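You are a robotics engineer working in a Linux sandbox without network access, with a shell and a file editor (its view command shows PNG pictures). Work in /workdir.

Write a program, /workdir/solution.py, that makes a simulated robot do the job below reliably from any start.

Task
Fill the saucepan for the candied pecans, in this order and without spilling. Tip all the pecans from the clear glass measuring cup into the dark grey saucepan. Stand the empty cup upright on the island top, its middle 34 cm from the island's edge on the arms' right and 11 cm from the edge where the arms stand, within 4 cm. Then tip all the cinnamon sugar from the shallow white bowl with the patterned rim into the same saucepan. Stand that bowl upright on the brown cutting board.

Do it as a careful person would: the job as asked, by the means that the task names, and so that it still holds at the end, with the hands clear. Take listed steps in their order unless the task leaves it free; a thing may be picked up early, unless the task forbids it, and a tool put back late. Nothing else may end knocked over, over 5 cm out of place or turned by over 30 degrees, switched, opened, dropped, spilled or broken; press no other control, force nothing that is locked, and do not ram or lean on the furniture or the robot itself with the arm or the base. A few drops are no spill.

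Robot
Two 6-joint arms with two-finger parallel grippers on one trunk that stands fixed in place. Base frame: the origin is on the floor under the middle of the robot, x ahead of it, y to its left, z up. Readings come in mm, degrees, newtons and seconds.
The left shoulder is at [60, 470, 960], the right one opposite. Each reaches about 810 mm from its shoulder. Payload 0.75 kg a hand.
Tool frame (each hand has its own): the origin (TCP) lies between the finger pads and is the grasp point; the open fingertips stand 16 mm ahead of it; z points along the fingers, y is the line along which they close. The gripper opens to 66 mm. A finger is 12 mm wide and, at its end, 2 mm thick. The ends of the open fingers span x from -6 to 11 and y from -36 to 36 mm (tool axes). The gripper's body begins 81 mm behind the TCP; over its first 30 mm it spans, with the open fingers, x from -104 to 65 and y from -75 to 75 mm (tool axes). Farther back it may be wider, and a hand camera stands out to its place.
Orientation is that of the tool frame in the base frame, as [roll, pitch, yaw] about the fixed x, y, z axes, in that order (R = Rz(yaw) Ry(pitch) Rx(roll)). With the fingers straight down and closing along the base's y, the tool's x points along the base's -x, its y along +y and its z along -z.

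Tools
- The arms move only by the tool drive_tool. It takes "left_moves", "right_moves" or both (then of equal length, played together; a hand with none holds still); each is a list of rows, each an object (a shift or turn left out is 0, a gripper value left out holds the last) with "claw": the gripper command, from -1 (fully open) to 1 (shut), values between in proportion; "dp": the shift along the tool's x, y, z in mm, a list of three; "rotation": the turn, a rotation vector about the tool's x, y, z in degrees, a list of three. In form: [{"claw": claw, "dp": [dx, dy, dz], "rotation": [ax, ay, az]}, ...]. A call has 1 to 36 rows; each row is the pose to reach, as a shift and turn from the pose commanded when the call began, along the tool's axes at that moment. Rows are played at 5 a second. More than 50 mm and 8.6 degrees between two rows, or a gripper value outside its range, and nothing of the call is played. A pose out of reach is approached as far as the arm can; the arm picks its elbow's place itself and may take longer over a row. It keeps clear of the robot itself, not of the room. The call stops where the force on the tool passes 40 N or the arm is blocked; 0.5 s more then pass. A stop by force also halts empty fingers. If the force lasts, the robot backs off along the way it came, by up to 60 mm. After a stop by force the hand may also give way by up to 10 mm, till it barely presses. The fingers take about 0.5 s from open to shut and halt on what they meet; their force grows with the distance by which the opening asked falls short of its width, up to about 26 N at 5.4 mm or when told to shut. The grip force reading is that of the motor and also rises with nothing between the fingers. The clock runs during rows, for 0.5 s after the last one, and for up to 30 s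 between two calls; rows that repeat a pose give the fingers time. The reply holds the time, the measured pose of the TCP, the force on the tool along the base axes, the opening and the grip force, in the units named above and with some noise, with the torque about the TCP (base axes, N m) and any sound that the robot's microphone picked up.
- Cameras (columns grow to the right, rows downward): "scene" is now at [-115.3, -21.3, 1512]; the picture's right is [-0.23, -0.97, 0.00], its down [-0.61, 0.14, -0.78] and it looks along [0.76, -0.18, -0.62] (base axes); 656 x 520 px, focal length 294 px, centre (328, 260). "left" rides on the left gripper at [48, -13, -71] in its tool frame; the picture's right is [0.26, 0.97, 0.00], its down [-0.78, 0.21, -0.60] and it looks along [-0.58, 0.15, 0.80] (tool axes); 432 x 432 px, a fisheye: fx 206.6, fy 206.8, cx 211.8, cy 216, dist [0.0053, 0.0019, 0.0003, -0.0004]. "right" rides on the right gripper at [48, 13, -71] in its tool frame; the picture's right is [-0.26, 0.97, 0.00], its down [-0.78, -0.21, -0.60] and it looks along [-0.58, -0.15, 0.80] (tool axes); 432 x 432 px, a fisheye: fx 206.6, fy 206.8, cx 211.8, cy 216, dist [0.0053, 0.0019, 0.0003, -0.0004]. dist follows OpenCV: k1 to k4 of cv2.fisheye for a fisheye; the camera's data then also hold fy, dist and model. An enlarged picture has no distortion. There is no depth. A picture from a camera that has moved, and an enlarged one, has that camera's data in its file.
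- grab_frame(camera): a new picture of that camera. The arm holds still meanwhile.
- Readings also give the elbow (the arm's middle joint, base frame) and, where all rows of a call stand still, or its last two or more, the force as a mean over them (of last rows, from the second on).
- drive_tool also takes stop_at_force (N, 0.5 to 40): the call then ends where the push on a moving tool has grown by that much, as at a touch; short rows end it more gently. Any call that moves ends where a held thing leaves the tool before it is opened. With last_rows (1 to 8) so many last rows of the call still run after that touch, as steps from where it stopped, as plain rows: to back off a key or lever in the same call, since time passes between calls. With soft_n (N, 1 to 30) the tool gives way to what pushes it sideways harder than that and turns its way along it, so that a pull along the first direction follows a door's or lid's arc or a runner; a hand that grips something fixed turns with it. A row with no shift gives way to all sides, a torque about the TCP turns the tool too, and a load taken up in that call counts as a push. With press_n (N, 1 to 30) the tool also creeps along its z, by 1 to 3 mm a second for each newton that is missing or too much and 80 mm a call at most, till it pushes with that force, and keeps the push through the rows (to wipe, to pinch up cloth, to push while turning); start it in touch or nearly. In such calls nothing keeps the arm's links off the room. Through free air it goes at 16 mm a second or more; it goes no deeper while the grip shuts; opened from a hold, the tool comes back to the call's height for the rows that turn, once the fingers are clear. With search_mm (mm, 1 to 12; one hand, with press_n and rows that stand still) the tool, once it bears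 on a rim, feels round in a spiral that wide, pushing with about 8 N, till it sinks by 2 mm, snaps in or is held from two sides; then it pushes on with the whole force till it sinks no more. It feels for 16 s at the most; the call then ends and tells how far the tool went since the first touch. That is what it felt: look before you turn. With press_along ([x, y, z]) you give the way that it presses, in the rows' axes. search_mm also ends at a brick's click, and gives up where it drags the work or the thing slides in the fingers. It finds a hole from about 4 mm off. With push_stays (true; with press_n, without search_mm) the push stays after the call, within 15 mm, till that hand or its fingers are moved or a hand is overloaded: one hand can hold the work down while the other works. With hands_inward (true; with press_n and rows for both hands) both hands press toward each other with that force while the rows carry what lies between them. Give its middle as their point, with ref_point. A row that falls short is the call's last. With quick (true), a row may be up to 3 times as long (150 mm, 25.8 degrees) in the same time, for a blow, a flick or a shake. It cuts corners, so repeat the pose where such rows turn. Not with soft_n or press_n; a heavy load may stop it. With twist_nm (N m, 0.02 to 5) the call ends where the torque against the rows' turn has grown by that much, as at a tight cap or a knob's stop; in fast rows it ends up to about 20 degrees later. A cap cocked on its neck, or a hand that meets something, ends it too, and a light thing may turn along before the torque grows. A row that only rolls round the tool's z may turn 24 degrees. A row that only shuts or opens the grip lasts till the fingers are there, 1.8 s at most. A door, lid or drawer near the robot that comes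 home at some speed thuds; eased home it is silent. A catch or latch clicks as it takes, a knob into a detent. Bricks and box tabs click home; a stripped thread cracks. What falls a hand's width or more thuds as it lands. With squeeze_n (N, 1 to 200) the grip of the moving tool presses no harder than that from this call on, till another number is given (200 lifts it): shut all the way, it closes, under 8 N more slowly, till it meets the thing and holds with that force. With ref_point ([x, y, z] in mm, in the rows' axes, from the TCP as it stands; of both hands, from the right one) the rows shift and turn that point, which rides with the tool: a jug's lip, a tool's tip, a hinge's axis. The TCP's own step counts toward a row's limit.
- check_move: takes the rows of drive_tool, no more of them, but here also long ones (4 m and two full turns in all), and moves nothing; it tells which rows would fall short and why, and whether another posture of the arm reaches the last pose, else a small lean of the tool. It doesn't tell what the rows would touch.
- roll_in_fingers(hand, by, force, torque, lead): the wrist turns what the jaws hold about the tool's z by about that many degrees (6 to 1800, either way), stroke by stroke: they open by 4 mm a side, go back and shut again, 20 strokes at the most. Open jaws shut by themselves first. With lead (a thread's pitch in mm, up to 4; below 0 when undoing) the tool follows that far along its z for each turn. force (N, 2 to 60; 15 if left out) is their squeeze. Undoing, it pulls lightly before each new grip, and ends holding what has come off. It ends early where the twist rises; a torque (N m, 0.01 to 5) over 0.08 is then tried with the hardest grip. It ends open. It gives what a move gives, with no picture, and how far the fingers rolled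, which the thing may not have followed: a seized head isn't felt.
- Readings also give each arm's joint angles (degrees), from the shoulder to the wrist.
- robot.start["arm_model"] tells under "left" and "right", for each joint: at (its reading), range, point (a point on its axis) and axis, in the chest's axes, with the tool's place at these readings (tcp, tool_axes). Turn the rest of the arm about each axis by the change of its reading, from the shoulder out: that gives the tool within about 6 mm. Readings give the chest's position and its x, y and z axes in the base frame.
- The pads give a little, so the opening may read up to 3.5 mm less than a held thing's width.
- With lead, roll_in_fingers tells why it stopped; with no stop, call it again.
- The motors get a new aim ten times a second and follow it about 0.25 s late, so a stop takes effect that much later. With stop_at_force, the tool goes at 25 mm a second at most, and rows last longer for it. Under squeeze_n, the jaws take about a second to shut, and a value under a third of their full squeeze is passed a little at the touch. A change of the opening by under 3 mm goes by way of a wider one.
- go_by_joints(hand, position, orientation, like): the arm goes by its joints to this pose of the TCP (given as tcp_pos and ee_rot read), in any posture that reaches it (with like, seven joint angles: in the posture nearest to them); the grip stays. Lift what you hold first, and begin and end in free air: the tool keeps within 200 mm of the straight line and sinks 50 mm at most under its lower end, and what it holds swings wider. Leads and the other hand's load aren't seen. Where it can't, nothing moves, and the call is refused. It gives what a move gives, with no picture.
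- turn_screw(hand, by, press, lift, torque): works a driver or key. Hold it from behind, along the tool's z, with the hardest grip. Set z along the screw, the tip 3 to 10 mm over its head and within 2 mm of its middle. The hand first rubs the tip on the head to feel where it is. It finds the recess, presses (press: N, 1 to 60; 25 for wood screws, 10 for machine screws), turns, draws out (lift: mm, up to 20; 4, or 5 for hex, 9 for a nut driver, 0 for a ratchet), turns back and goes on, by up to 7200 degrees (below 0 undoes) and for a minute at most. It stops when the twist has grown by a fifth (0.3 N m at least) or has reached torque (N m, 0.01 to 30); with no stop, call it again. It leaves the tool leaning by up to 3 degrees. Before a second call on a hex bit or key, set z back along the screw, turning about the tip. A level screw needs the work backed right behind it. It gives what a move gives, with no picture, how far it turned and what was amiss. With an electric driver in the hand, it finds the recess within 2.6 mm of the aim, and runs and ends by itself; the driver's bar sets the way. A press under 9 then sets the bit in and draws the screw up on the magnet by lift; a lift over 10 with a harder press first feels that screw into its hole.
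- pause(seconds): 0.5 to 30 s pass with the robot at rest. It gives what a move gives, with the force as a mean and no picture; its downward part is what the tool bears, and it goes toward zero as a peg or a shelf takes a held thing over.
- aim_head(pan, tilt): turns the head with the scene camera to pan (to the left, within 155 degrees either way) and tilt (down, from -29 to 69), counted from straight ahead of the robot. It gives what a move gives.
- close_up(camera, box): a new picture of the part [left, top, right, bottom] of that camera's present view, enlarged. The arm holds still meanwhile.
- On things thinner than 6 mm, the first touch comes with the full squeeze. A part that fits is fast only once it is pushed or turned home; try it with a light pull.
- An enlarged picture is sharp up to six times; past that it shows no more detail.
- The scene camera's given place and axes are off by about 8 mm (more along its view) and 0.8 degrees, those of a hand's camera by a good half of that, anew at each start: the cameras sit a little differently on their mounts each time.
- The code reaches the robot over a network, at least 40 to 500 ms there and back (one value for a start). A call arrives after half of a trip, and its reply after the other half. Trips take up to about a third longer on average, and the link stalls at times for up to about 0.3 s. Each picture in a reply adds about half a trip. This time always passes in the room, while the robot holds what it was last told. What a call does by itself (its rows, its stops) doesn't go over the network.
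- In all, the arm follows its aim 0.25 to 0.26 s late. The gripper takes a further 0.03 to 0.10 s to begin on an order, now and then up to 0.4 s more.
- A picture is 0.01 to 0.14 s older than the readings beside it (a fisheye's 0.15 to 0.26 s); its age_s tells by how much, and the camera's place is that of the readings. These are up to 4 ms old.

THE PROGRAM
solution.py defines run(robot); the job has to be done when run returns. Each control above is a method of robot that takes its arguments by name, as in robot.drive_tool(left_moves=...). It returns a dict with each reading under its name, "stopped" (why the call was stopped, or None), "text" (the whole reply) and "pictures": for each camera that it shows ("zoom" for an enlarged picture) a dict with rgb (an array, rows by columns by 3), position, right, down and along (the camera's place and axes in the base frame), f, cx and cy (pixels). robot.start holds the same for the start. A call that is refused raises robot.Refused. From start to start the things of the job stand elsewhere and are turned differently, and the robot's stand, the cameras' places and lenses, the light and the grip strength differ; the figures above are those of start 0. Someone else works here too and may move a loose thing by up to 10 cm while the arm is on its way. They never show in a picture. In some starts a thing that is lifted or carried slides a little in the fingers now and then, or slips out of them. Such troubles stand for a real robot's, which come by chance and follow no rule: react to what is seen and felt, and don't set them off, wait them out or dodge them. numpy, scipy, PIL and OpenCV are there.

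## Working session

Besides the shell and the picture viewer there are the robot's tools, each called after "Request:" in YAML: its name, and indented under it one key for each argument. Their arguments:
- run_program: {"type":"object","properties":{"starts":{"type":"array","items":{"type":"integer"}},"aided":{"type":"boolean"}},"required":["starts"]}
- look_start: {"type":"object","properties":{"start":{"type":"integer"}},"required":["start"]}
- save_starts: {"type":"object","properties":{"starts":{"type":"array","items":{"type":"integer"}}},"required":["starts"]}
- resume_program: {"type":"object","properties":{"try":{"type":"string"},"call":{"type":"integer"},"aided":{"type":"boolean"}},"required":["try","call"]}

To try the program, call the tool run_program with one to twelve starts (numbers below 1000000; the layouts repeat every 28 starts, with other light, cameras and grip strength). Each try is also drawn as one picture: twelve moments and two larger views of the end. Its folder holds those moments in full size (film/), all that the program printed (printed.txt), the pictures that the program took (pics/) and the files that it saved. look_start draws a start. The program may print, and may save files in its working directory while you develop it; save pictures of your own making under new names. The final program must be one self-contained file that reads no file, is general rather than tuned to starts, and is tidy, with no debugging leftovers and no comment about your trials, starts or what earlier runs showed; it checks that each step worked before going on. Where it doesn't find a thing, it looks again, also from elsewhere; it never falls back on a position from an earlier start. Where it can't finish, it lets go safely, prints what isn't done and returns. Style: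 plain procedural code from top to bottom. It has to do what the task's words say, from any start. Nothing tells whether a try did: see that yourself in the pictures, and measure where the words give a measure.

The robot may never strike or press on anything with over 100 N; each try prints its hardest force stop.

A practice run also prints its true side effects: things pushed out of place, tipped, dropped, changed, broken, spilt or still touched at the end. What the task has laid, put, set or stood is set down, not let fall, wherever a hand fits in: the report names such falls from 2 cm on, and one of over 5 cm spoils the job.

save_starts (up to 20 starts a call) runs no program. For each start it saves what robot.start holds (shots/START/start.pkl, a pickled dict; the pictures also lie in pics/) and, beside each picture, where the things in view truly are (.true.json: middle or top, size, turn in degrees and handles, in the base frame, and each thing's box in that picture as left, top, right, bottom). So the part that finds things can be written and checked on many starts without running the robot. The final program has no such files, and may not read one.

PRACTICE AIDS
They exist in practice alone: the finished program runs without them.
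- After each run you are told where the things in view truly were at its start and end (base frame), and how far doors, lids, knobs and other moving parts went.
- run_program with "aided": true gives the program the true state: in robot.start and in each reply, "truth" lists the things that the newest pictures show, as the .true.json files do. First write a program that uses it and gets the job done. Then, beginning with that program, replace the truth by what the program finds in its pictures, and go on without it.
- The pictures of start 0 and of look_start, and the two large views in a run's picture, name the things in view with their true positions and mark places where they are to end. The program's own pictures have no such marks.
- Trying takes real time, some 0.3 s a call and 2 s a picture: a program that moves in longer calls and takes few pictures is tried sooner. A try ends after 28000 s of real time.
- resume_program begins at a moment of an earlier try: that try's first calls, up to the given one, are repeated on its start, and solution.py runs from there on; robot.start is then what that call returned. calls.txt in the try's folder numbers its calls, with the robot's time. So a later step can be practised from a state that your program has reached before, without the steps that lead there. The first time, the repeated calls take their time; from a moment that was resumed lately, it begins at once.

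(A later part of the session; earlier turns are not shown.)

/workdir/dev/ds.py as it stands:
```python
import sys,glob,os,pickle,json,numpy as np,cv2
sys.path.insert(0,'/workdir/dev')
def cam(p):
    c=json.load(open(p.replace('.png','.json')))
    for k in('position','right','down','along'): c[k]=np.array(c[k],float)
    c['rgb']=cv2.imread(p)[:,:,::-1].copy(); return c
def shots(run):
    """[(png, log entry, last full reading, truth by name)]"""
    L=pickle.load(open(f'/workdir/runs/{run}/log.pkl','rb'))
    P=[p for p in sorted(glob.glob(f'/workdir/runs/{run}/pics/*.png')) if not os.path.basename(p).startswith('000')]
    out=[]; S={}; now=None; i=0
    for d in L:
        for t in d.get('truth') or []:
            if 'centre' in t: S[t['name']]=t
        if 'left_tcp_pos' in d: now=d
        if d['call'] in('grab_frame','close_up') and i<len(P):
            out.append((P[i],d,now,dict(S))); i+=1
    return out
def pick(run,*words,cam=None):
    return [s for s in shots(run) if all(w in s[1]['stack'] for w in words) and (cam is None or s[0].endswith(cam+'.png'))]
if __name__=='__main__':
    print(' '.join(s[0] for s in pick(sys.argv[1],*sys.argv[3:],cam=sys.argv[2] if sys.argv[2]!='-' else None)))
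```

View /workdir/runs/018_start10/film.png

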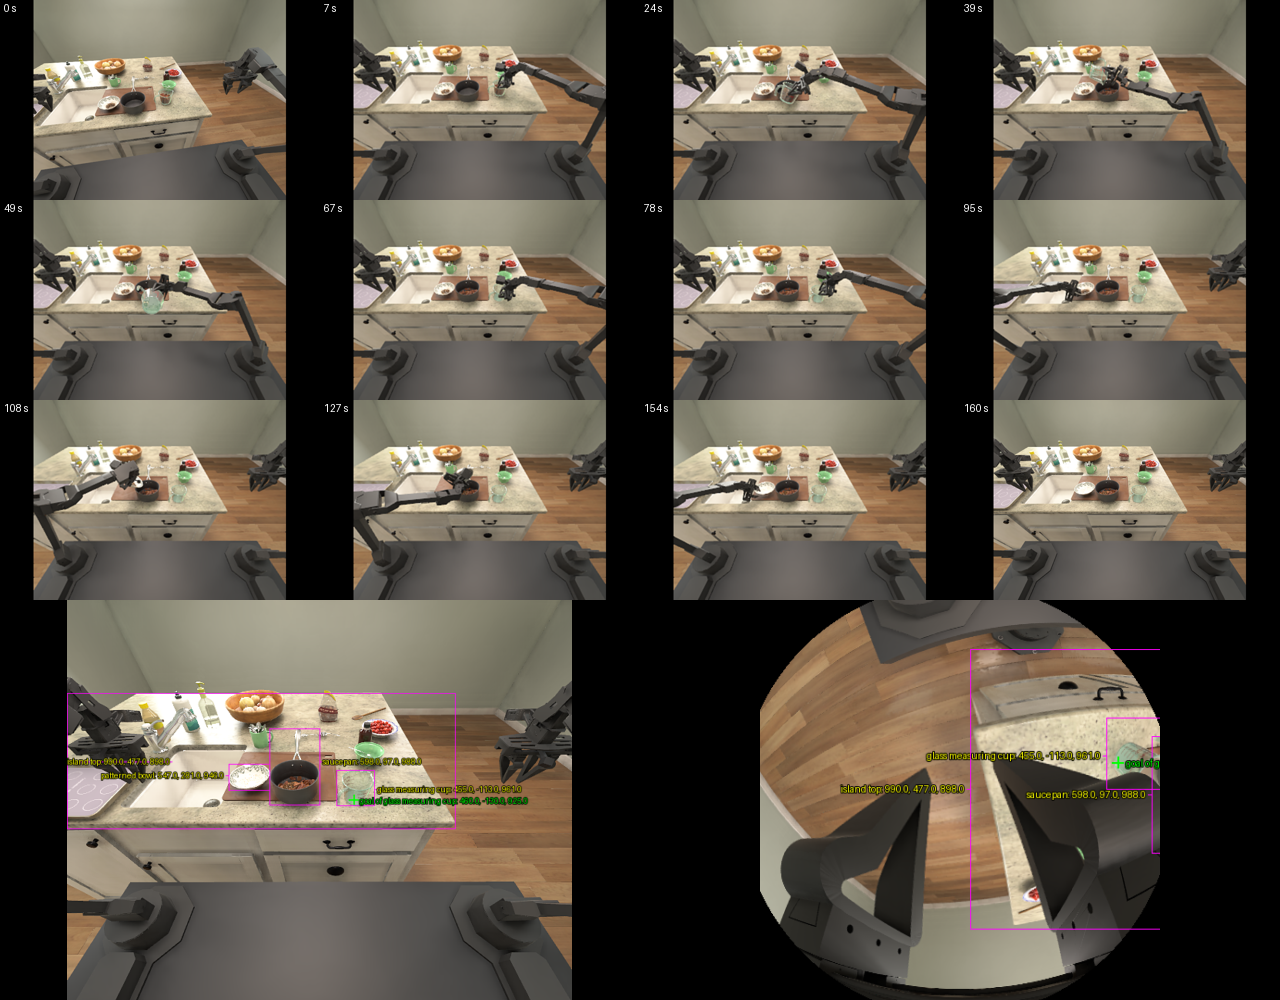

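```bash
cd /workdir; cat runs/018*/printed.txt; python3 dev/lg.py 018_start10 20 55| cut -c1-200;  python3 dev/lg.py 018_start20 20 55| cut -c1-200
```

```text
20 t19 lift p[ 490 -131 1111] sag[-0.8  1.3 -1.3  2.5] F[-22 -14 -18] w7.6 V[ 528 -123 1087] y-69 t2 z[1039 1135] PAN[598  97 988] y0  
21    pic ['right'] lift>check_hold>measure_grip
22    pic ['zoom'] tip_out>find_pan>zoom
23 t24 tip_out p[ 309   48 1130] sag[-0.9  1.2 -1.4  2.1] F[19 21  4] w7.6 V[ 330   79 1098] y-55 t34 z[1012 1183]  
24    pic ['right'] tip_out>check_hold>measure_grip
25    pic ['zoom'] tip_out>find_pan>zoom
26 t28 tip_out p[ 397  118 1134] sag[-2.1  1.7 -0.1  4.3] F[-18 -21  -8] w7.6 V[ 415  153 1103] y-74 t60 z[1008 1199]  
27    pic ['right'] tip_out>check_hold>measure_grip
28    pic ['zoom'] tip_out>find_pan>zoom
29 t31 tip_out p[ 436  126 1130] sag[0.7 1.8 0.4 5.4] F[-5 -6 -2] w7.4 V[ 447  163 1096] y-129 t79 z[ 997 1196]  
30 t39 tip_out p[ 502   88 1172] sag[0.7 1.8 0.4 5.4] F[-1  1 -5] w6.8 V[ 501  140 1147] y165 t116 z[1040 1253]  
31 t42 tip_out p[ 502   88 1173] sag[0.7 1.8 0.4 5.4] F[-8 -9 -8] w6.8 V[ 502  140 1148] y164 t116 z[1041 1254]  
32 t44 tip_out p[ 502   88 1173] sag[0.7 1.8 0.4 5.4] F[-6 -8 -7] w6.8 V[ 502  140 1148] y164 t116 z[1042 1255]  
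33    pic ['zoom'] tip_out>snapshot>zoom
34    pic ['right'] tip_out>snapshot
35 t49 tip_out p[ 283   23 1174] sag[0.7 1.8 0.4 5.4] F[ 0  2 -5] w6.8 V[ 233   55 1149] y-117 t117 z[1043 1255]  
36 t50 tip_out p[ 277   17 1210] sag[0.7 1.8 0.4 5.4] F[10 11 -8] w6.7 V[ 229   50 1186] y-120 t118 z[1080 1292]  
37 t56 tip_out p[ 298   41 1200] sag[0.7 1.8 0.4 5.4] F[12 10 -2] w6.5 V[ 321   75 1173] y-47 t34 z[1086 1259]  
38 t58 tip_out p[ 303   47 1134] sag[0.7 1.8 0.4 5.4] F[11 14  3] w5.9 V[ 324   83 1105] y-44 t39 z[1015 1195]  
39 t62 tip_out p[ 484 -127 1112] sag[0.7 1.8 0.4 5.4] F[-22 -13 -16] w5.9 V[ 522 -113 1089] y-60 t7 z[1033 1146]  
40    pic ['right'] check_hold>measure_grip
41 t64 set_down p[ 420 -132 1110] sag[-1.6  1.3 -0.7  2.6] F[20 13  5] w5.9 V[ 458 -119 1088] y-61 t7 z[1033 1144]  
42 t66 set_down p[ 416 -132 1012] sag[-0.3  1.6 -0.1  2.4] F[4 1 4] w5.8 V[ 453 -118  989] y-60 t7 z[ 933 1046]  
43 t67 set_down p[ 418 -133 1001] sag[ 0.   1.3 -0.2  0.7] F[2 1 4] w5.9 V[ 455 -119  979] y-60 t7 z[ 923 1035]  
44 t68 set_down p[ 418 -133  992] sag[ 0.   1.3 -0.2  0.7] F[2 1 5] w5.9 V[ 455 -119  970] y-60 t7 z[ 914 1026]  
45 t70 set_down p[ 418 -132  988] sag[ 0.   1.3 -0.2  0.7] F[1 3 9] w5.8 V[ 455 -118  967] y-60 t8 z[ 910 1023]  
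46 t71 set_down p[ 420 -131  988] sag[ 0.   1.3 -0.2  0.7] F[ 0  2 16] w5.8 V[ 456 -117  967] y-59 t9 z[ 910 1024]  
47 t72 set_down p[ 420 -130  986] sag[ 0.   1.3 -0.2  0.7] F[ 3  3 20] w5.4 V[ 457 -115  968] y-57 t11 z[ 911 1024]  
48 t73 set_down>withdraw p[ 420 -130  986] sag[ 0.   0.6 -0.3  0. ] F[-2  1 -3] w5.4 V[ 457 -114  968] y-57 t12 z[ 911 1024]  
49 t75 set_down>withdraw>set_claw p[ 419 -130  986] sag[ 0.   0.6 -0.3  0. ] F[3 4 1] w33.5 V[ 458 -111  965] y-52 t5 z[ 913 1016]  
50 t76 set_down>withdraw p[ 417 -132 1009] sag[ 0.   0.6 -0.3  0. ] F[  0  -2 -10] w33.5 V[ 455 -113  961] y-50 t0 z[ 915 1008]  
51 t78 set_down>withdraw p[ 412 -129 1045] sag[0.1 0.8 0.1 2.2] F[  0   0 -10] w33.5 V[ 455 -113  961] y-50 t0 z[ 915 1008]  
52 t79 set_down>withdraw p[ 413 -128 1101] sag[-0.   0.7 -0.5  1.7] F[  0   0 -11] w33.5 V[ 455 -113  961] y-50 t0 z[ 915 1008]  
53 t82  p[ 301 -467 1157] sag[-0.8  0.7 -0.1  2.5] F[13  1  9] w33.5 V[ 455 -113  961] y-50 t0 z[ 915 1008]  
54    pic ['scene'] check_placed
55    pic ['zoom'] check_placed>zoom
20 t24 lift p[ 492 -227 1112] sag[-1.7  1.6 -0.6  2.5] F[-19  -8 -16] w7.0 V[ 531 -226 1087] y-74 t5 z[1033 1141] PAN[598  -3 988] y0  
21    pic ['right'] lift>check_hold>measure_grip
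22    pic ['zoom'] tip_out>find_pan>zoom
23 t29 tip_out p[ 342   -1 1132] sag[-0.5  1.3 -0.7  1.4] F[-17 -15 -14] w7.0 V[ 368   26 1114] y-51 t39 z[1025 1203]  
24    pic ['right'] tip_out>check_hold>measure_grip
25    pic ['zoom'] tip_out>find_pan>zoom
26 t34 tip_out p[ 422   54 1154] sag[-1.6  1.3 -0.4  4.4] F[-21 -17 -11] w7.0 V[ 454   80 1142] y-72 t65 z[1047 1238]  
27    pic ['right'] tip_out>check_hold>measure_grip
28    pic ['zoom'] tip_out>find_pan>zoom
29 t38 tip_out p[ 455   46 1143] sag[-1.6  1.4 -0.6  4.6] F[12 10 -1] w6.8 V[ 484   70 1127] y-139 t84 z[1029 1226]  
30 t46 tip_out p[ 516    2 1149] sag[-1.6  1.4 -0.6  4.6] F[8 7 0] w6.7 V[ 540   27 1138] y172 t116 z[1035 1241]  
31 t48 tip_out p[ 518   -6 1154] sag[-1.6  1.4 -0.6  4.6] F[9 8 0] w6.7 V[ 543   20 1146] y169 t120 z[1044 1248]  
32 t52 tip_out p[ 518   -7 1153] sag[-1.6  1.4 -0.6  4.6] F[ 1  3 -6] w6.7 V[ 543   19 1145] y169 t121 z[1043 1247]  
33 t53 tip_out p[ 518   -7 1154] sag[-1.6  1.4 -0.6  4.6] F[ 3  3 -5] w6.7 V[ 543   19 1145] y169 t121 z[1043 1248]  
34    pic ['zoom'] tip_out>snapshot>zoom
35    pic ['right'] tip_out>snapshot
36 t57 tip_out p[ 453    6 1153] sag[-1.6  1.4 -0.6  4.6] F[ 6  6 -4] w6.7 V[ 463   35 1149] y-171 t121 z[1046 1252]  
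37 t58 tip_out p[ 444    1 1185] sag[-1.6  1.4 -0.6  4.6] F[ 10   7 -10] w6.7 V[ 453   30 1182] y-171 t121 z[1079 1285]  
38 t64 tip_out p[ 339   -1 1135] sag[-1.6  1.4 -0.6  4.6] F[  3   2 -12] w6.5 V[ 365   29 1120] y-44 t41 z[1032 1208]  
39 t66 tip_out p[ 338   -1 1136] sag[-1.6  1.4 -0.6  4.6] F[ 2  3 -4] w6.5 V[ 364   29 1121] y-44 t41 z[1033 1209]  
40 t70 tip_out p[ 491 -224 1109] sag[-1.6  1.4 -0.6  4.6] F[22  8  5] w6.5 V[ 531 -220 1085] y-70 t7 z[1028 1142]  
41    pic ['right'] check_hold>measure_grip
42 t73 set_down p[ 420 -228 1111] sag[-0.6  1.5 -0.6  1.7] F[17  6  4] w6.5 V[ 460 -224 1086] y-70 t7 z[1029 1142]  
43 t75 set_down p[ 419 -226 1009] sag[1.  1.4 0.1 1. ] F[ 2 -1  4] w6.5 V[ 461 -224  984] y-72 t7 z[ 928 1040]  
44 t76 set_down p[ 419 -227 1000] sag[-0.8  1.1 -0.4  1.3] F[2 2 4] w6.5 V[ 461 -225  975] y-72 t7 z[ 919 1031]  
45 t78 set_down p[ 419 -227  993] sag[-0.8  1.1 -0.4  1.3] F[2 2 5] w6.5 V[ 461 -225  968] y-72 t7 z[ 912 1024]  
46 t79 set_down p[ 420 -226  991] sag[-0.8  1.1 -0.4  1.3] F[ 2  1 11] w6.3 V[ 463 -224  967] y-72 t6 z[ 911 1024]  
47 t80 set_down p[ 420 -224  989] sag[-0.8  1.1 -0.4  1.3] F[-2  2 16] w6.5 V[ 464 -223  966] y-72 t6 z[ 911 1022]  
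48 t82 set_down p[ 419 -222  987] sag[-0.8  1.1 -0.4  1.3] F[-1  2 21] w6.7 V[ 464 -222  965] y-73 t6 z[ 911 1019]  
49 t83 set_down>withdraw p[ 419 -222  987] sag[ 0.   0.6 -0.3  0. ] F[-6 -2 -6] w6.7 V[ 464 -222  965] y-72 t5 z[ 912 1019]  
50 t85 set_down>withdraw>set_claw p[ 419 -223  987] sag[ 0.   0.6 -0.3  0. ] F[-4 -3 -4] w32.7 V[ 465 -219  961] y-70 t0 z[ 915 1008]  
51 t86 set_down>withdraw p[ 417 -221 1011] sag[ 0.   0.6 -0.3  0. ] F[  0  -1 -10] w32.7 V[ 465 -219  961] y-70 t0 z[ 915 1008]  
52 t88 set_down>withdraw p[ 411 -219 1046] sag[-1.   0.9  0.2  2.4] F[ 1  0 -9] w32.7 V[ 465 -219  961] y-70 t0 z[ 915 1008]  
53 t90 set_down>withdraw p[ 411 -219 1101] sag[-1.   0.7 -0.3  1.3] F[  0   0 -10] w32.7 V[ 465 -219  961] y-70 t0 z[ 915 1008]  
54 t93  p[ 299 -471 1156] sag[-1.3  0.7 -0.2  1.4] F[ 1  1 -9] w32.7 V[ 465 -219  961] y-70 t0 z[ 915 1008]  
55    pic ['scene'] check_placed
```

Request:
run_program:
  starts: [24,25,26,27,28,29,30,31,32,33,38,45]
  aided: true

```text
start 24: the program ran to its end; ended at 141 s after 107 calls; force stops 0; side effects: none; picture: runs/019_start24/film.png
truly, at the start (base frame, mm): glass measuring cup middle [484.0, -179.0, 961.0], turned -75.0 degrees; saucepan middle [548.0, 47.0, 988.0], turned 0.0 degrees; island top middle [940.0, 427.0, 898.0], turned 90.0 degrees; patterned bowl middle [605.0, 265.0, 946.0], turned -84.0 degrees
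truly, at the end (base frame, mm): glass measuring cup middle [413.0, -169.0, 961.0], turned -71.0 degrees; saucepan middle [548.0, 47.0, 988.0], turned 0.0 degrees; island top middle [940.0, 427.0, 898.0], turned 90.0 degrees; patterned bowl middle [606.0, 253.0, 946.0], turned -92.0 degrees; cutting board top [572.0, 106.0, 921.0], turned 90.0 degrees
truly, parts that move: island top drawer slides from 0 (shut) to 390 (open) mm: 0 at the start, 0 to 0 on the way, 0 at the end

start 25: the program ran to its end; ended at 143 s after 110 calls; force stops 0; side effects: none; picture: runs/019_start25/film.png
truly, at the start (base frame, mm): glass measuring cup middle [484.0, -179.0, 961.0], turned -75.0 degrees; saucepan middle [548.0, 47.0, 988.0], turned 0.0 degrees; island top middle [940.0, 427.0, 898.0], turned 90.0 degrees; patterned bowl middle [642.0, 230.0, 946.0], turned 179.0 degrees
truly, at the end (base frame, mm): glass measuring cup middle [407.0, -159.0, 961.0], turned -48.0 degrees; saucepan middle [548.0, 47.0, 988.0], turned 0.0 degrees; island top middle [940.0, 427.0, 898.0], turned 90.0 degrees; patterned bowl middle [642.0, 221.0, 946.0], turned 171.0 degrees; cutting board top [572.0, 106.0, 921.0], turned 90.0 degrees
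truly, parts that move: island top drawer slides from 0 (shut) to 390 (open) mm: 0 at the start, 0 to 0 on the way, 0 at the end

start 26: the program ran to its end; ended at 158 s after 109 calls; force stops 0; side effects: none; picture: runs/019_start26/film.png
truly, at the start (base frame, mm): glass measuring cup middle [484.0, -279.0, 961.0], turned -75.0 degrees; saucepan middle [548.0, -53.0, 988.0], turned 0.0 degrees; island top middle [940.0, 327.0, 898.0], turned 90.0 degrees; patterned bowl middle [469.0, 133.0, 946.0], turned -91.0 degrees; small green bowl middle [656.0, -363.0, 949.0], turned 90.0 degrees; sugar spoon middle [656.0, -335.0, 962.0], turned -88.0 degrees
truly, at the end (base frame, mm): glass measuring cup middle [414.0, -269.0, 961.0], turned -63.0 degrees; saucepan middle [548.0, -53.0, 988.0], turned 0.0 degrees; island top middle [940.0, 327.0, 898.0], turned 90.0 degrees; patterned bowl middle [472.0, 125.0, 946.0], turned -99.0 degrees; cutting board top [572.0, 6.0, 921.0], turned 90.0 degrees; small green bowl middle [656.0, -363.0, 949.0], turned 90.0 degrees; sugar spoon middle [656.0, -335.0, 962.0], turned -88.0 degrees
truly, parts that move: island top drawer slides from 0 (shut) to 390 (open) mm: 0 at the start, 0 to 0 on the way, 0 at the end

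start 27: the program ran to its end; ended at 143 s after 109 calls; force stops 0; side effects: none; picture: runs/019_start27/film.png
truly, at the start (base frame, mm): glass measuring cup middle [484.0, -179.0, 961.0], turned -75.0 degrees; saucepan middle [548.0, 47.0, 988.0], turned 0.0 degrees; island top middle [940.0, 427.0, 898.0], turned 90.0 degrees; patterned bowl middle [585.0, 240.0, 946.0], turned -83.0 degrees
truly, at the end (base frame, mm): glass measuring cup middle [413.0, -170.0, 961.0], turned -70.0 degrees; saucepan middle [548.0, 47.0, 988.0], turned 0.0 degrees; island top middle [940.0, 427.0, 898.0], turned 90.0 degrees; patterned bowl middle [590.0, 236.0, 946.0], turned -87.0 degrees; cutting board top [572.0, 106.0, 921.0], turned 90.0 degrees
truly, parts that move: island top drawer slides from 0 (shut) to 390 (open) mm: 0 at the start, 0 to 0 on the way, 0 at the end

start 28: the program ran to its end; ended at 144 s after 109 calls; force stops 0; side effects: none; picture: runs/019_start28/film.png
truly, at the start (base frame, mm): glass measuring cup middle [484.0, -179.0, 961.0], turned -75.0 degrees; saucepan middle [548.0, 47.0, 988.0], turned 0.0 degrees; island top middle [940.0, 427.0, 898.0], turned 90.0 degrees; patterned bowl middle [494.0, 235.0, 946.0], turned 91.0 degrees
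truly, at the end (base frame, mm): glass measuring cup middle [406.0, -157.0, 961.0], turned -48.0 degrees; saucepan middle [548.0, 47.0, 988.0], turned 0.0 degrees; island top middle [940.0, 427.0, 898.0], turned 90.0 degrees; patterned bowl middle [495.0, 227.0, 946.0], turned 86.0 degrees
truly, parts that move: island top drawer slides from 0 (shut) to 390 (open) mm: 0 at the start, 0 to 0 on the way, 0 at the end

start 29: the program ran to its end; ended at 142 s after 107 calls; force stops 0; side effects: none; picture: runs/019_start29/film.png
truly, at the start (base frame, mm): glass measuring cup middle [484.0, -179.0, 961.0], turned -75.0 degrees; saucepan middle [548.0, 47.0, 988.0], turned 0.0 degrees; island top middle [940.0, 427.0, 898.0], turned 90.0 degrees; patterned bowl middle [505.0, 238.0, 946.0], turned 83.0 degrees
truly, at the end (base frame, mm): glass measuring cup middle [412.0, -154.0, 961.0], turned -64.0 degrees; saucepan middle [548.0, 47.0, 988.0], turned 0.0 degrees; island top middle [940.0, 427.0, 898.0], turned 90.0 degrees; patterned bowl middle [509.0, 226.0, 946.0], turned 83.0 degrees
truly, parts that move: island top drawer slides from 0 (shut) to 390 (open) mm: 0 at the start, 0 to 0 on the way, 0 at the end

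start 30: the program ran to its end; ended at 189 s after 164 calls; force stops 6, the hardest at 40 N; side effects: none; picture: runs/019_start30/film.png
truly, at the start (base frame, mm): glass measuring cup middle [484.0, -179.0, 961.0], turned -75.0 degrees; saucepan middle [548.0, 47.0, 988.0], turned 0.0 degrees; island top middle [940.0, 427.0, 898.0], turned 90.0 degrees; patterned bowl middle [584.0, 250.0, 946.0], turned 175.0 degrees
truly, at the end (base frame, mm): glass measuring cup middle [405.0, -161.0, 961.0], turned -50.0 degrees; saucepan middle [563.0, 16.0, 988.0], turned 8.0 degrees; island top middle [940.0, 427.0, 898.0], turned 90.0 degrees; patterned bowl middle [477.0, 168.0, 946.0], turned -157.0 degrees; cutting board top [596.0, 90.0, 921.0], turned 86.0 degrees
truly, parts that move: island top drawer slides from 0 (shut) to 390 (open) mm: 0 at the start, 0 to 0 on the way, 0 at the end
Setback: the left arm was stopped in row 11 (left hand): the held thing left the tool; the commanded pose is now the measured one.
Setback: the left arm was stopped in row 4 (left hand): the force on the tool passed its limit at 40 N (the readings are from after the stop); the commanded pose is now the measured one.
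Setback: the left arm was stopped in row 3 (left hand): the force on the tool passed its limit at 40 N (the readings are from after the stop); the commanded pose is now the measured one.
Setback: the left arm was stopped in row 4 (left hand): the force on the tool passed its limit at 40 N (the readings are from after the stop); the commanded pose is now the measured one.
Setback: the left arm was stopped in row 3 (left hand): the force on the tool passed its limit at 40 N (the readings are from after the stop); the commanded pose is now the measured one.
Setback: the bowl is prying the fingers apart.
Giving up, as the bowl has had all its attempts. Not done: tip the cinnamon sugar into the saucepan; stand the bowl on the cutting board.

start 31: the program ran to its end; ended at 175 s after 136 calls; force stops 0; side effects: none; picture: runs/019_start31/film.png
truly, at the start (base frame, mm): glass measuring cup middle [484.0, -179.0, 961.0], turned -75.0 degrees; saucepan middle [548.0, 47.0, 988.0], turned 0.0 degrees; island top middle [940.0, 427.0, 898.0], turned 90.0 degrees; patterned bowl middle [608.0, 266.0, 946.0], turned 85.0 degrees
truly, at the end (base frame, mm): glass measuring cup middle [410.0, -160.0, 961.0], turned -55.0 degrees; saucepan middle [548.0, 47.0, 988.0], turned 0.0 degrees; island top middle [940.0, 427.0, 898.0], turned 90.0 degrees; patterned bowl middle [624.0, 268.0, 946.0], turned 93.0 degrees; cutting board top [572.0, 106.0, 921.0], turned 90.0 degrees
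truly, parts that move: island top drawer slides from 0 (shut) to 390 (open) mm: 0 at the start, 0 to 0 on the way, 0 at the end
Setback: the bowl is sliding out of the fingers.

start 32: the program ran to its end; ended at 171 s after 111 calls; force stops 0; side effects: none; picture: runs/019_start32/film.png
truly, at the start (base frame, mm): glass measuring cup middle [484.0, -279.0, 961.0], turned -75.0 degrees; saucepan middle [548.0, -53.0, 988.0], turned 0.0 degrees; island top middle [940.0, 327.0, 898.0], turned 90.0 degrees; patterned bowl middle [593.0, 147.0, 946.0], turned -76.0 degrees; small green bowl middle [656.0, -363.0, 949.0], turned 90.0 degrees; sugar spoon middle [656.0, -335.0, 962.0], turned -88.0 degrees
truly, at the end (base frame, mm): glass measuring cup middle [418.0, -272.0, 961.0], turned -66.0 degrees; saucepan middle [548.0, -53.0, 988.0], turned 0.0 degrees; island top middle [940.0, 327.0, 898.0], turned 90.0 degrees; patterned bowl middle [598.0, 149.0, 946.0], turned -73.0 degrees; cutting board top [572.0, 6.0, 921.0], turned 90.0 degrees; small green bowl middle [656.0, -363.0, 949.0], turned 90.0 degrees; sugar spoon middle [656.0, -335.0, 962.0], turned -88.0 degrees
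truly, parts that move: island top drawer slides from 0 (shut) to 390 (open) mm: 0 at the start, 0 to 0 on the way, 0 at the end

start 33: the program ran to its end; ended at 166 s after 109 calls; force stops 0; side effects: none; picture: runs/019_start33/film.png
truly, at the start (base frame, mm): glass measuring cup middle [484.0, -179.0, 961.0], turned -75.0 degrees; saucepan middle [548.0, 47.0, 988.0], turned 0.0 degrees; island top middle [940.0, 427.0, 898.0], turned 90.0 degrees; patterned bowl middle [543.0, 259.0, 946.0], turned 4.0 degrees
truly, at the end (base frame, mm): glass measuring cup middle [412.0, -157.0, 961.0], turned -73.0 degrees; saucepan middle [548.0, 47.0, 988.0], turned 0.0 degrees; island top middle [940.0, 427.0, 898.0], turned 90.0 degrees; patterned bowl middle [545.0, 253.0, 946.0], turned -4.0 degrees; cutting board top [572.0, 106.0, 921.0], turned 90.0 degrees
truly, parts that move: island top drawer slides from 0 (shut) to 390 (open) mm: 0 at the start, 0 to 0 on the way, 0 at the end

start 38: the program ran to its end; ended at 174 s after 108 calls; force stops 0; side effects: none; picture: runs/019_start38/film.png
truly, at the start (base frame, mm): glass measuring cup middle [534.0, -129.0, 961.0], turned -75.0 degrees; saucepan middle [598.0, 97.0, 988.0], turned 0.0 degrees; island top middle [990.0, 477.0, 898.0], turned 90.0 degrees; patterned bowl middle [542.0, 282.0, 946.0], turned -179.0 degrees
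truly, at the end (base frame, mm): glass measuring cup middle [459.0, -116.0, 961.0], turned -61.0 degrees; saucepan middle [598.0, 97.0, 988.0], turned 0.0 degrees; island top middle [990.0, 477.0, 898.0], turned 90.0 degrees; patterned bowl middle [547.0, 282.0, 946.0], turned -178.0 degrees
truly, parts that move: island top drawer slides from 0 (shut) to 390 (open) mm: 0 at the start, 0 to 0 on the way, 0 at the end

start 45: the program ran to its end; ended at 169 s after 109 calls; force stops 0; side effects: none; picture: runs/019_start45/film.png
truly, at the start (base frame, mm): glass measuring cup middle [484.0, -129.0, 961.0], turned -75.0 degrees; saucepan middle [548.0, 97.0, 988.0], turned 0.0 degrees; island top middle [940.0, 477.0, 898.0], turned 90.0 degrees; patterned bowl middle [536.0, 299.0, 946.0], turned -169.0 degrees
truly, at the end (base frame, mm): glass measuring cup middle [410.0, -116.0, 961.0], turned -70.0 degrees; saucepan middle [548.0, 97.0, 988.0], turned 0.0 degrees; island top middle [940.0, 477.0, 898.0], turned 90.0 degrees; patterned bowl middle [545.0, 288.0, 946.0], turned 175.0 degrees; cutting board top [572.0, 156.0, 921.0], turned 90.0 degrees
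truly, parts that move: island top drawer slides from 0 (shut) to 390 (open) mm: 0 at the start, 0 to 0 on the way, 0 at the end
```

View /workdir/runs/019_start30/film.png

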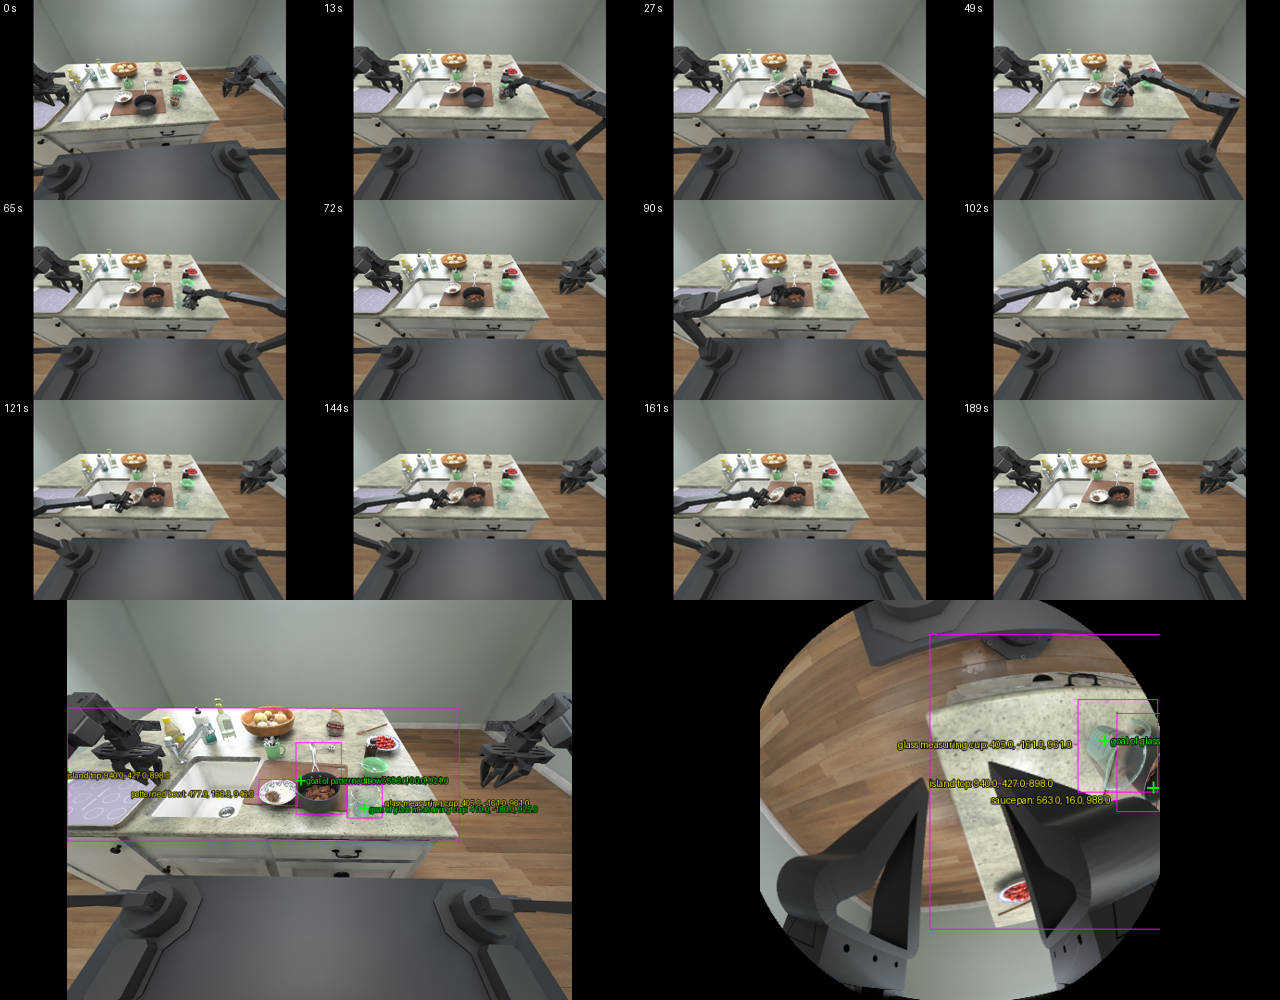

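```bash
cd /workdir; python3 dev/lg.py 019_start30 56 130| cut -c1-230;  python3 dev/lg.py 019_start31 56 100| cut -c1-200
```

```text
56    pic ['zoom'] check_placed>zoom
57    pic ['zoom'] pick_up>hover_over>find_vessel>zoom
58 t75 pick_up>hover_over p[ 524  274 1058] sag[ 0.   0.6 -0.3  0. ] F[-13   6  -4] w33.0 V[584 250 946] y175 t0 z[921 970] PAN[548  47 988] y0  
59    pic ['left'] pick_up>hover_over>see_vessel
60    pic ['zoom'] pick_up>align_cameras>zoom
61 t76 pick_up p[ 496  290 1004] sag[ 2.9  0.7 -0.  -1.5] F[16 -6  2] w33.0 V[584 250 946] y175 t0 z[921 970]  
62    pic ['left'] pick_up>see_vessel
63 t77 pick_up>settle p[500 289 994] sag[ 1.8  0.4  0.2 -1.2] F[-6  2  2] w33.0 V[584 250 946] y175 t0 z[921 970]  
64 t79 pick_up p[519 280 966] sag[ 1.   0.6 -0.2 -1.6] F[-13   5   0] w33.0 V[584 250 946] y175 t0 z[921 970]  
65 t80 pick_up p[526 276 953] sag[ 0.2  0.6 -0.3 -2. ] F[-12   6   0] w33.0 V[584 250 946] y175 t0 z[921 970]  
66 t82 pick_up>set_claw p[527 275 954] sag[-0.5  0.7 -0.3 -0.8] F[-11   5   0] w3.4 V[583 244 949] y168 t7 z[912 986]  
67    pic ['left'] pick_up>check_hold>measure_grip
68 t83 lift p[525 275 977] sag[-0.5  0.7 -0.3 -0.8] F[  2   0 -12] w3.4 V[580 245 971] y168 t7 z[ 935 1007]  
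69    pic ['left'] lift>check_hold>measure_grip
70 t84 lift p[ 525  276 1011] sag[ 0.5  1.3  0.2 -0.9] F[  0  -2 -12] w3.4 V[ 581  247 1006] y168 t7 z[ 968 1043]  
71    pic ['left'] lift>check_hold>measure_grip
72 t85 lift p[ 526  276 1042] sag[ 0.5  1.2 -0.7 -1.2] F[  2   0 -12] w3.4 V[ 582  247 1037] y168 t7 z[1000 1074]  
73    pic ['left'] lift>check_hold>measure_grip
74 t87 lift p[ 526  275 1072] sag[ 0.6  1.1 -0.8 -1.4] F[  1   0 -12] w3.4 V[ 582  246 1067] y168 t7 z[1030 1104]  
75    pic ['left'] lift>check_hold>measure_grip
76    pic ['zoom'] tip_out>find_pan>zoom
77 t90 tip_out p[ 362  141 1081] sag[ 0.6  1.2 -0.2 -0.6] F[-2  2  1] w0.0 V[467 182 958] y-136 t36 z[ 876 1040] PAN[547  46 988] y2 stopped in row 11 (left hand): the held thing left the tool; the commanded pose is now the measur
78 t91 let_go>withdraw p[ 363  142 1081] sag[ 0.   0.6 -0.3  0. ] F[-4  4 -7] w0.0 V[467 182 958] y-136 t36 z[ 876 1040]  
79 t93 let_go>withdraw>set_claw p[ 363  142 1082] sag[ 0.   0.6 -0.3  0. ] F[-3  4 -5] w33.0 V[467 182 958] y-136 t36 z[ 876 1040]  
80 t94 let_go>withdraw p[ 351  147 1106] sag[ 0.   0.6 -0.3  0. ] F[ 2 -2 -7] w33.0 V[467 182 958] y-136 t36 z[ 876 1040]  
81 t95 let_go>withdraw p[ 332  156 1131] sag[-2.2  0.6  1.1  0.4] F[ 0  2 -8] w33.0 V[467 182 958] y-136 t36 z[ 876 1040]  
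82 t96 let_go>withdraw p[ 328  156 1131] sag[-1.7  0.3  0.3 -0.7] F[ -7  13 -11] w33.0 V[467 182 958] y-136 t36 z[ 876 1040]  
83 t99 let_go p[ 304  472 1153] sag[-0.8 -0.2 -0.2  0.5] F[12 -1  8] w33.0 V[467 182 958] y-136 t36 z[ 876 1040]  
84    pic ['zoom'] pick_up>hover_over>find_vessel>zoom
85 t102 pick_up>hover_over p[ 419  226 1025] sag[-4.   1.4 -0.6  2.3] F[1 0 7] w33.0 V[467 182 958] y-136 t36 z[ 876 1040]  
86    pic ['left'] pick_up>hover_over>see_vessel
87    pic ['zoom'] pick_up>align_cameras>zoom
88 t104 pick_up p[398 249 954] sag[-3.   0.3  0.9  2.2] F[12 -8  0] w33.0 V[467 182 958] y-136 t36 z[ 876 1040]  
89    pic ['left'] pick_up>see_vessel
90 t105 pick_up>settle p[403 246 954] sag[-3.6  0.5  0.1  6. ] F[-11   7   0] w33.0 V[467 182 958] y-136 t36 z[ 876 1040]  
91 t105 pick_up>settle p[399 248 948] sag[-1.   0.6  1.3  2. ] F[ 7 -4  3] w33.0 V[467 182 958] y-136 t36 z[ 876 1040]  
92 t106 pick_up>settle p[401 249 950] sag[-1.1  0.7  0.5  3.7] F[ 0 -2 -9] w33.0 V[467 182 958] y-136 t36 z[ 876 1040]  
93 t108 pick_up p[418 235 943] sag[-3.   0.9  0.4  5.3] F[ 4 -4 -2] w32.2 V[468 181 958] y-137 t35 z[ 877 1040] stopped in row 4 (left hand): the force on the tool passed its limit at 40 N (the readings are from after the stop); t
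94 t108 let_go>withdraw p[417 235 943] sag[ 0.   0.6 -0.3  0. ] F[ 5 -6 -4] w32.8 V[469 181 958] y-139 t34 z[ 877 1039]  
95 t110 let_go>withdraw>set_claw p[417 235 943] sag[ 0.   0.6 -0.3  0. ] F[ 6 -4 -5] w33.0 V[470 180 958] y-142 t33 z[ 878 1038]  
96 t111 let_go>withdraw p[406 248 965] sag[ 0.   0.6 -0.3  0. ] F[12 -7 -3] w33.0 V[469 180 958] y-143 t33 z[ 878 1038]  
97 t112 let_go>withdraw p[393 258 993] sag[-2.2  0.1 -0.3 -0.5] F[12 -7 -1] w33.0 V[469 180 958] y-143 t33 z[ 878 1038]  
98 t114 let_go>withdraw p[ 396  260 1101] sag[-0.5 -0.1 -0.5 -1.6] F[ 1 -1 -9] w33.0 V[469 180 958] y-143 t33 z[ 878 1038]  
99 t116 let_go p[ 302  466 1158] sag[-3.9  0.2  0.  -0.3] F[ 1 -1 -8] w33.0 V[469 180 958] y-143 t33 z[ 878 1038]  
100    pic ['zoom'] pick_up>hover_over>find_vessel>zoom
101 t119 pick_up>hover_over p[ 407  211 1016] sag[-1.3  0.5  0.3  1. ] F[1 0 7] w33.0 V[469 180 958] y-143 t33 z[ 878 1038]  
102    pic ['left'] pick_up>hover_over>see_vessel
103    pic ['zoom'] pick_up>align_cameras>zoom
104 t121 pick_up p[386 223 960] sag[ 0.6 -0.4 -1.3  1.1] F[12 -9  0] w33.0 V[465 181 958] y-143 t35 z[ 878 1038]  
105    pic ['left'] pick_up>see_vessel
106 t122 pick_up>settle p[380 224 953] sag[ 0.2 -0.2 -0.6 -1.3] F[ 1 -1  6] w33.0 V[463 182 959] y-138 t36 z[ 879 1038]  
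107 t124 pick_up p[404 212 936] sag[-0.3 -0.5 -0.9  0.7] F[-21  16  20] w33.4 V[466 190 963] y-123 t43 z[ 888 1037]  
108 t125 pick_up p[407 211 936] sag[-1.4 -1.9 -0.2  1.3] F[ 2  2 -1] w33.4 V[467 189 961] y-126 t40 z[ 886 1036] stopped in row 3 (left hand): the force on the tool passed its limit at 40 N (the readings are from after the stop); 
109 t126 let_go>withdraw p[407 211 936] sag[ 0.   0.6 -0.3  0. ] F[ 4 -2 -4] w33.2 V[467 189 960] y-127 t38 z[ 885 1035]  
110 t127 let_go>withdraw>set_claw p[408 212 936] sag[ 0.   0.6 -0.3  0. ] F[ 4 -1 -3] w33.2 V[468 187 959] y-130 t36 z[ 884 1034]  
111 t128 let_go>withdraw p[391 217 958] sag[ 0.   0.6 -0.3  0. ] F[ 11 -10  -3] w33.2 V[469 186 958] y-135 t32 z[ 883 1032]  
112 t130 let_go>withdraw p[375 228 984] sag[ 1.7  0.  -0.7  1.5] F[ 8 -4 -4] w33.0 V[470 186 957] y-136 t30 z[ 883 1032]  
113 t131 let_go>withdraw p[ 377  225 1102] sag[ 0.7 -0.2 -1.4  1.9] F[ 0 -2 -8] w33.0 V[470 186 957] y-136 t30 z[ 883 1032]  
114 t134 let_go p[ 302  474 1158] sag[ 2.3 -0.  -0.7  0.8] F[ 2  0 -9] w33.0 V[470 186 957] y-136 t30 z[ 883 1032]  
115    pic ['zoom'] pick_up>hover_over>find_vessel>zoom
116 t136 pick_up>hover_over p[ 420  228 1023] sag[-4.   0.7  0.   1.8] F[1 1 8] w33.0 V[470 186 957] y-136 t30 z[ 883 1032]  
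117    pic ['left'] pick_up>hover_over>see_vessel
118    pic ['zoom'] pick_up>align_cameras>zoom
119 t138 pick_up p[399 251 962] sag[-2.   0.5  0.6  1.1] F[12 -8  0] w33.0 V[470 186 957] y-136 t30 z[ 883 1032]  
120    pic ['left'] pick_up>see_vessel
121 t139 pick_up>settle p[401 248 959] sag[-3.   0.7  0.6  2.6] F[-5  6  2] w33.0 V[470 186 957] y-136 t30 z[ 883 1032]  
122 t141 pick_up p[412 231 936] sag[-1.1  0.5  0.3  1.4] F[ 2 -3 -1] w32.6 V[469 184 958] y-133 t34 z[ 884 1032] PAN[550  43 988] y2 stopped in row 4 (left hand): the force on the tool passed its limit at 40 N (the readings are fr
123 t142 let_go>withdraw p[412 232 936] sag[ 0.   0.6 -0.3  0. ] F[ 6 -6 -2] w33.2 V[469 184 958] y-134 t33 z[ 885 1031]  
124 t143 let_go>withdraw>set_claw p[412 232 936] sag[ 0.   0.6 -0.3  0. ] F[ 7 -6 -2] w33.2 V[469 184 958] y-135 t33 z[ 885 1031]  
125 t144 let_go>withdraw p[401 244 959] sag[ 0.   0.6 -0.3  0. ] F[12 -6 -3] w33.0 V[472 184 957] y-138 t29 z[ 883 1031]  
126 t146 let_go>withdraw p[387 254 983] sag[-2.7 -0.1 -0.6 -0.4] F[11 -7 -3] w33.0 V[472 184 957] y-138 t29 z[ 883 1031]  
127 t147 let_go>withdraw p[ 388  253 1104] sag[-2.1  0.2 -1.1 -0.9] F[ 0 -1 -7] w33.0 V[472 184 957] y-138 t29 z[ 883 1031]  
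128 t149 let_go p[ 299  468 1155] sag[-3.   0.6  0.7 -0.3] F[ 2 -1 -9] w33.0 V[472 184 957] y-138 t29 z[ 883 1031]  
129    pic ['zoom'] pick_up>hover_over>find_vessel>zoom
130 t152 pick_up>hover_over p[ 425  226 1019] sag[-1.5 -0.1 -1.1  0.5] F[2 1 6] w33.0 V[472 184 957] y-138 t29 z[ 883 1031]  
56    pic ['zoom'] pick_up>hover_over>find_vessel>zoom
57 t76 pick_up>hover_over p[ 549  289 1059] sag[ 0.   0.6 -0.3  0. ] F[-14   6  -5] w33.0 V[608 266 946] y85 t0 z[921 970] PAN[548  47 988] y0  
58    pic ['left'] pick_up>hover_over>see_vessel
59    pic ['zoom'] pick_up>align_cameras>zoom
60 t78 pick_up p[ 517  300 1002] sag[ 0.7  0.8  0.7 -1. ] F[15 -6  1] w33.0 V[608 266 946] y85 t0 z[921 970]  
61    pic ['left'] pick_up>see_vessel
62 t79 pick_up>settle p[523 300 995] sag[ 1.5  0.6  0.6 -0.9] F[-13   3  -2] w33.0 V[608 266 946] y85 t0 z[921 970]  
63 t80 pick_up p[540 293 966] sag[ 0.1  0.9  0.6 -0.4] F[-13   6   0] w33.0 V[608 266 946] y85 t0 z[921 970]  
64 t81 pick_up p[548 289 953] sag[-0.4  0.8  0.6 -0.8] F[-13   6   0] w33.0 V[608 266 946] y85 t0 z[921 970]  
65 t83 pick_up>set_claw p[550 287 955] sag[-0.5  0.8  0.5 -0.2] F[-7  2  2] w4.4 V[608 267 946] y86 t1 z[921 971]  
66    pic ['left'] pick_up>check_hold>measure_grip
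67 t84 lift p[547 289 976] sag[-0.5  0.8  0.5 -0.2] F[  1   1 -12] w4.4 V[605 270 966] y86 t1 z[940 992]  
68    pic ['left'] lift>check_hold>measure_grip
69 t86 lift p[ 547  286 1017] sag[ 0.7  1.1 -1.  -2. ] F[  0   0 -10] w4.8 V[613 263 980] y87 t10 z[ 942 1018]  
70    pic ['left'] lift>check_hold>measure_grip
71 t87 let_go p[550 290 987] sag[ 1.9  0.8 -0.  -0.6] F[ 2 -2  7] w4.8 V[616 269 950] y88 t10 z[912 989]  
72    pic ['left'] let_go>measure_grip
73 t88 let_go>set_down p[551 289 984] sag[ 0.6  0.9 -0.2 -0.8] F[ 2  0 10] w4.8 V[618 268 949] y89 t7 z[914 984]  
74 t89 let_go>set_down>settle p[548 290 978] sag[-0.5  0.5  0.6 -0.5] F[0 1 9] w5.4 V[617 268 948] y88 t4 z[917 978]  
75 t90 let_go>set_down p[550 288 971] sag[-0.8  0.2  0.5 -0.9] F[ 0  0 14] w6.5 V[619 267 946] y89 t0 z[921 970]  
76 t91 let_go>set_down p[551 287 970] sag[-0.8  0.2  0.5 -0.9] F[ 2  0 20] w6.1 V[621 267 946] y89 t0 z[921 970]  
77 t92 let_go>set_down p[553 286 969] sag[-0.8  0.2  0.5 -0.9] F[ 2  0 24] w5.8 V[622 267 946] y90 t0 z[921 971]  
78 t93 let_go>set_down>withdraw p[553 286 970] sag[ 0.   0.6 -0.3  0. ] F[-6  2 -3] w5.4 V[622 267 946] y90 t0 z[921 971]  
79 t95 let_go>set_down>withdraw>set_claw p[553 286 971] sag[ 0.   0.6 -0.3  0. ] F[-2  1 -2] w32.6 V[622 267 946] y91 t0 z[921 970]  
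80 t96 let_go>set_down>withdraw p[538 291 990] sag[ 0.   0.6 -0.3  0. ] F[15 -6 -1] w32.6 V[622 267 946] y91 t0 z[921 970]  
81 t98 let_go>set_down>withdraw p[ 521  298 1018] sag[ 0.7  0.4 -0.3 -0.4] F[15 -6 -1] w32.6 V[622 267 946] y91 t0 z[921 970]  
82 t99 let_go>set_down>withdraw p[ 521  298 1103] sag[ 1.   0.5 -0.1 -0.3] F[ 0  0 -8] w32.6 V[622 267 946] y91 t0 z[921 970]  
83 t102 let_go p[ 301  470 1156] sag[ 1.4  0.5  0.4 -1. ] F[11 -1  8] w32.6 V[622 267 946] y91 t0 z[921 970]  
84    pic ['zoom'] pick_up>hover_over>find_vessel>zoom
85 t105 pick_up>hover_over p[ 563  292 1057] sag[-0.2  0.5 -0.3  0.3] F[-15   6  -5] w32.6 V[622 267 946] y91 t0 z[921 970]  
86    pic ['left'] pick_up>hover_over>see_vessel
87    pic ['zoom'] pick_up>align_cameras>zoom
88 t107 pick_up p[ 532  300 1003] sag[-1.3  0.5 -0.6 -0.5] F[16 -5  3] w32.6 V[622 267 946] y91 t0 z[921 970]  
89    pic ['left'] pick_up>see_vessel
90 t108 pick_up>settle p[533 299 995] sag[ 0.5  0.6  0.2 -1.9] F[ 1 -1  4] w32.6 V[622 267 946] y91 t0 z[921 970]  
91 t109 pick_up p[556 294 967] sag[ 0.2  0.6 -0.2  0.6] F[-14   5  -1] w32.6 V[622 267 946] y91 t0 z[921 970]  
92 t110 pick_up p[564 289 953] sag[-0.6  0.6  0.2 -0.4] F[-14   5   0] w32.6 V[622 267 946] y91 t0 z[921 970]  
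93 t112 pick_up>set_claw p[566 287 955] sag[-0.8  0.9  0.8  0. ] F[-7  4  2] w3.1 V[624 269 947] y94 t3 z[918 975]  
94    pic ['left'] pick_up>check_hold>measure_grip
95 t113 lift p[560 289 977] sag[-0.8  0.9  0.8  0. ] F[  0  -2 -12] w3.1 V[617 270 967] y93 t2 z[939 996]  
96    pic ['left'] lift>check_hold>measure_grip
97 t114 lift p[ 562  290 1012] sag[ 0.9  1.  -0.6 -1. ] F[  0  -1 -12] w3.1 V[ 619  271 1003] y93 t3 z[ 973 1032]  
98    pic ['left'] lift>check_hold>measure_grip
99 t116 lift p[ 565  291 1041] sag[ 0.2  0.9 -0.8  0.3] F[  1   0 -11] w3.1 V[ 622  272 1031] y93 t2 z[1003 1060]  
100    pic ['left'] lift>check_hold>measure_grip
```

```bash
cd /workdir
cat dev/mont.py; python3 dev/mont.py dev/m.png 3 420 $(for s in 24 25 26 27 29 31 32 33 38; do python3 dev/ds.py 019_start$s scene aim_head; done)
```

```text
import sys,glob
from PIL import Image,ImageDraw
out=sys.argv[1]; cols=int(sys.argv[2]); h=int(sys.argv[3]); fs=sys.argv[4:]
ims=[Image.open(f).convert('RGB') for f in fs]; ims=[i.resize((int(i.width*h/i.height),h),Image.LANCZOS) for i in ims]
w=max(i.width for i in ims); W=Image.new('RGB',(w*cols,h*((len(ims)+cols-1)//cols)))
for k,i in enumerate(ims):
    ImageDraw.Draw(i).text((3,3),'/'.join(fs[k].split('/')[-3::2]),fill=(255,255,0)); W.paste(i,(k%cols*w,k//cols*h))
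W.save(out)
```

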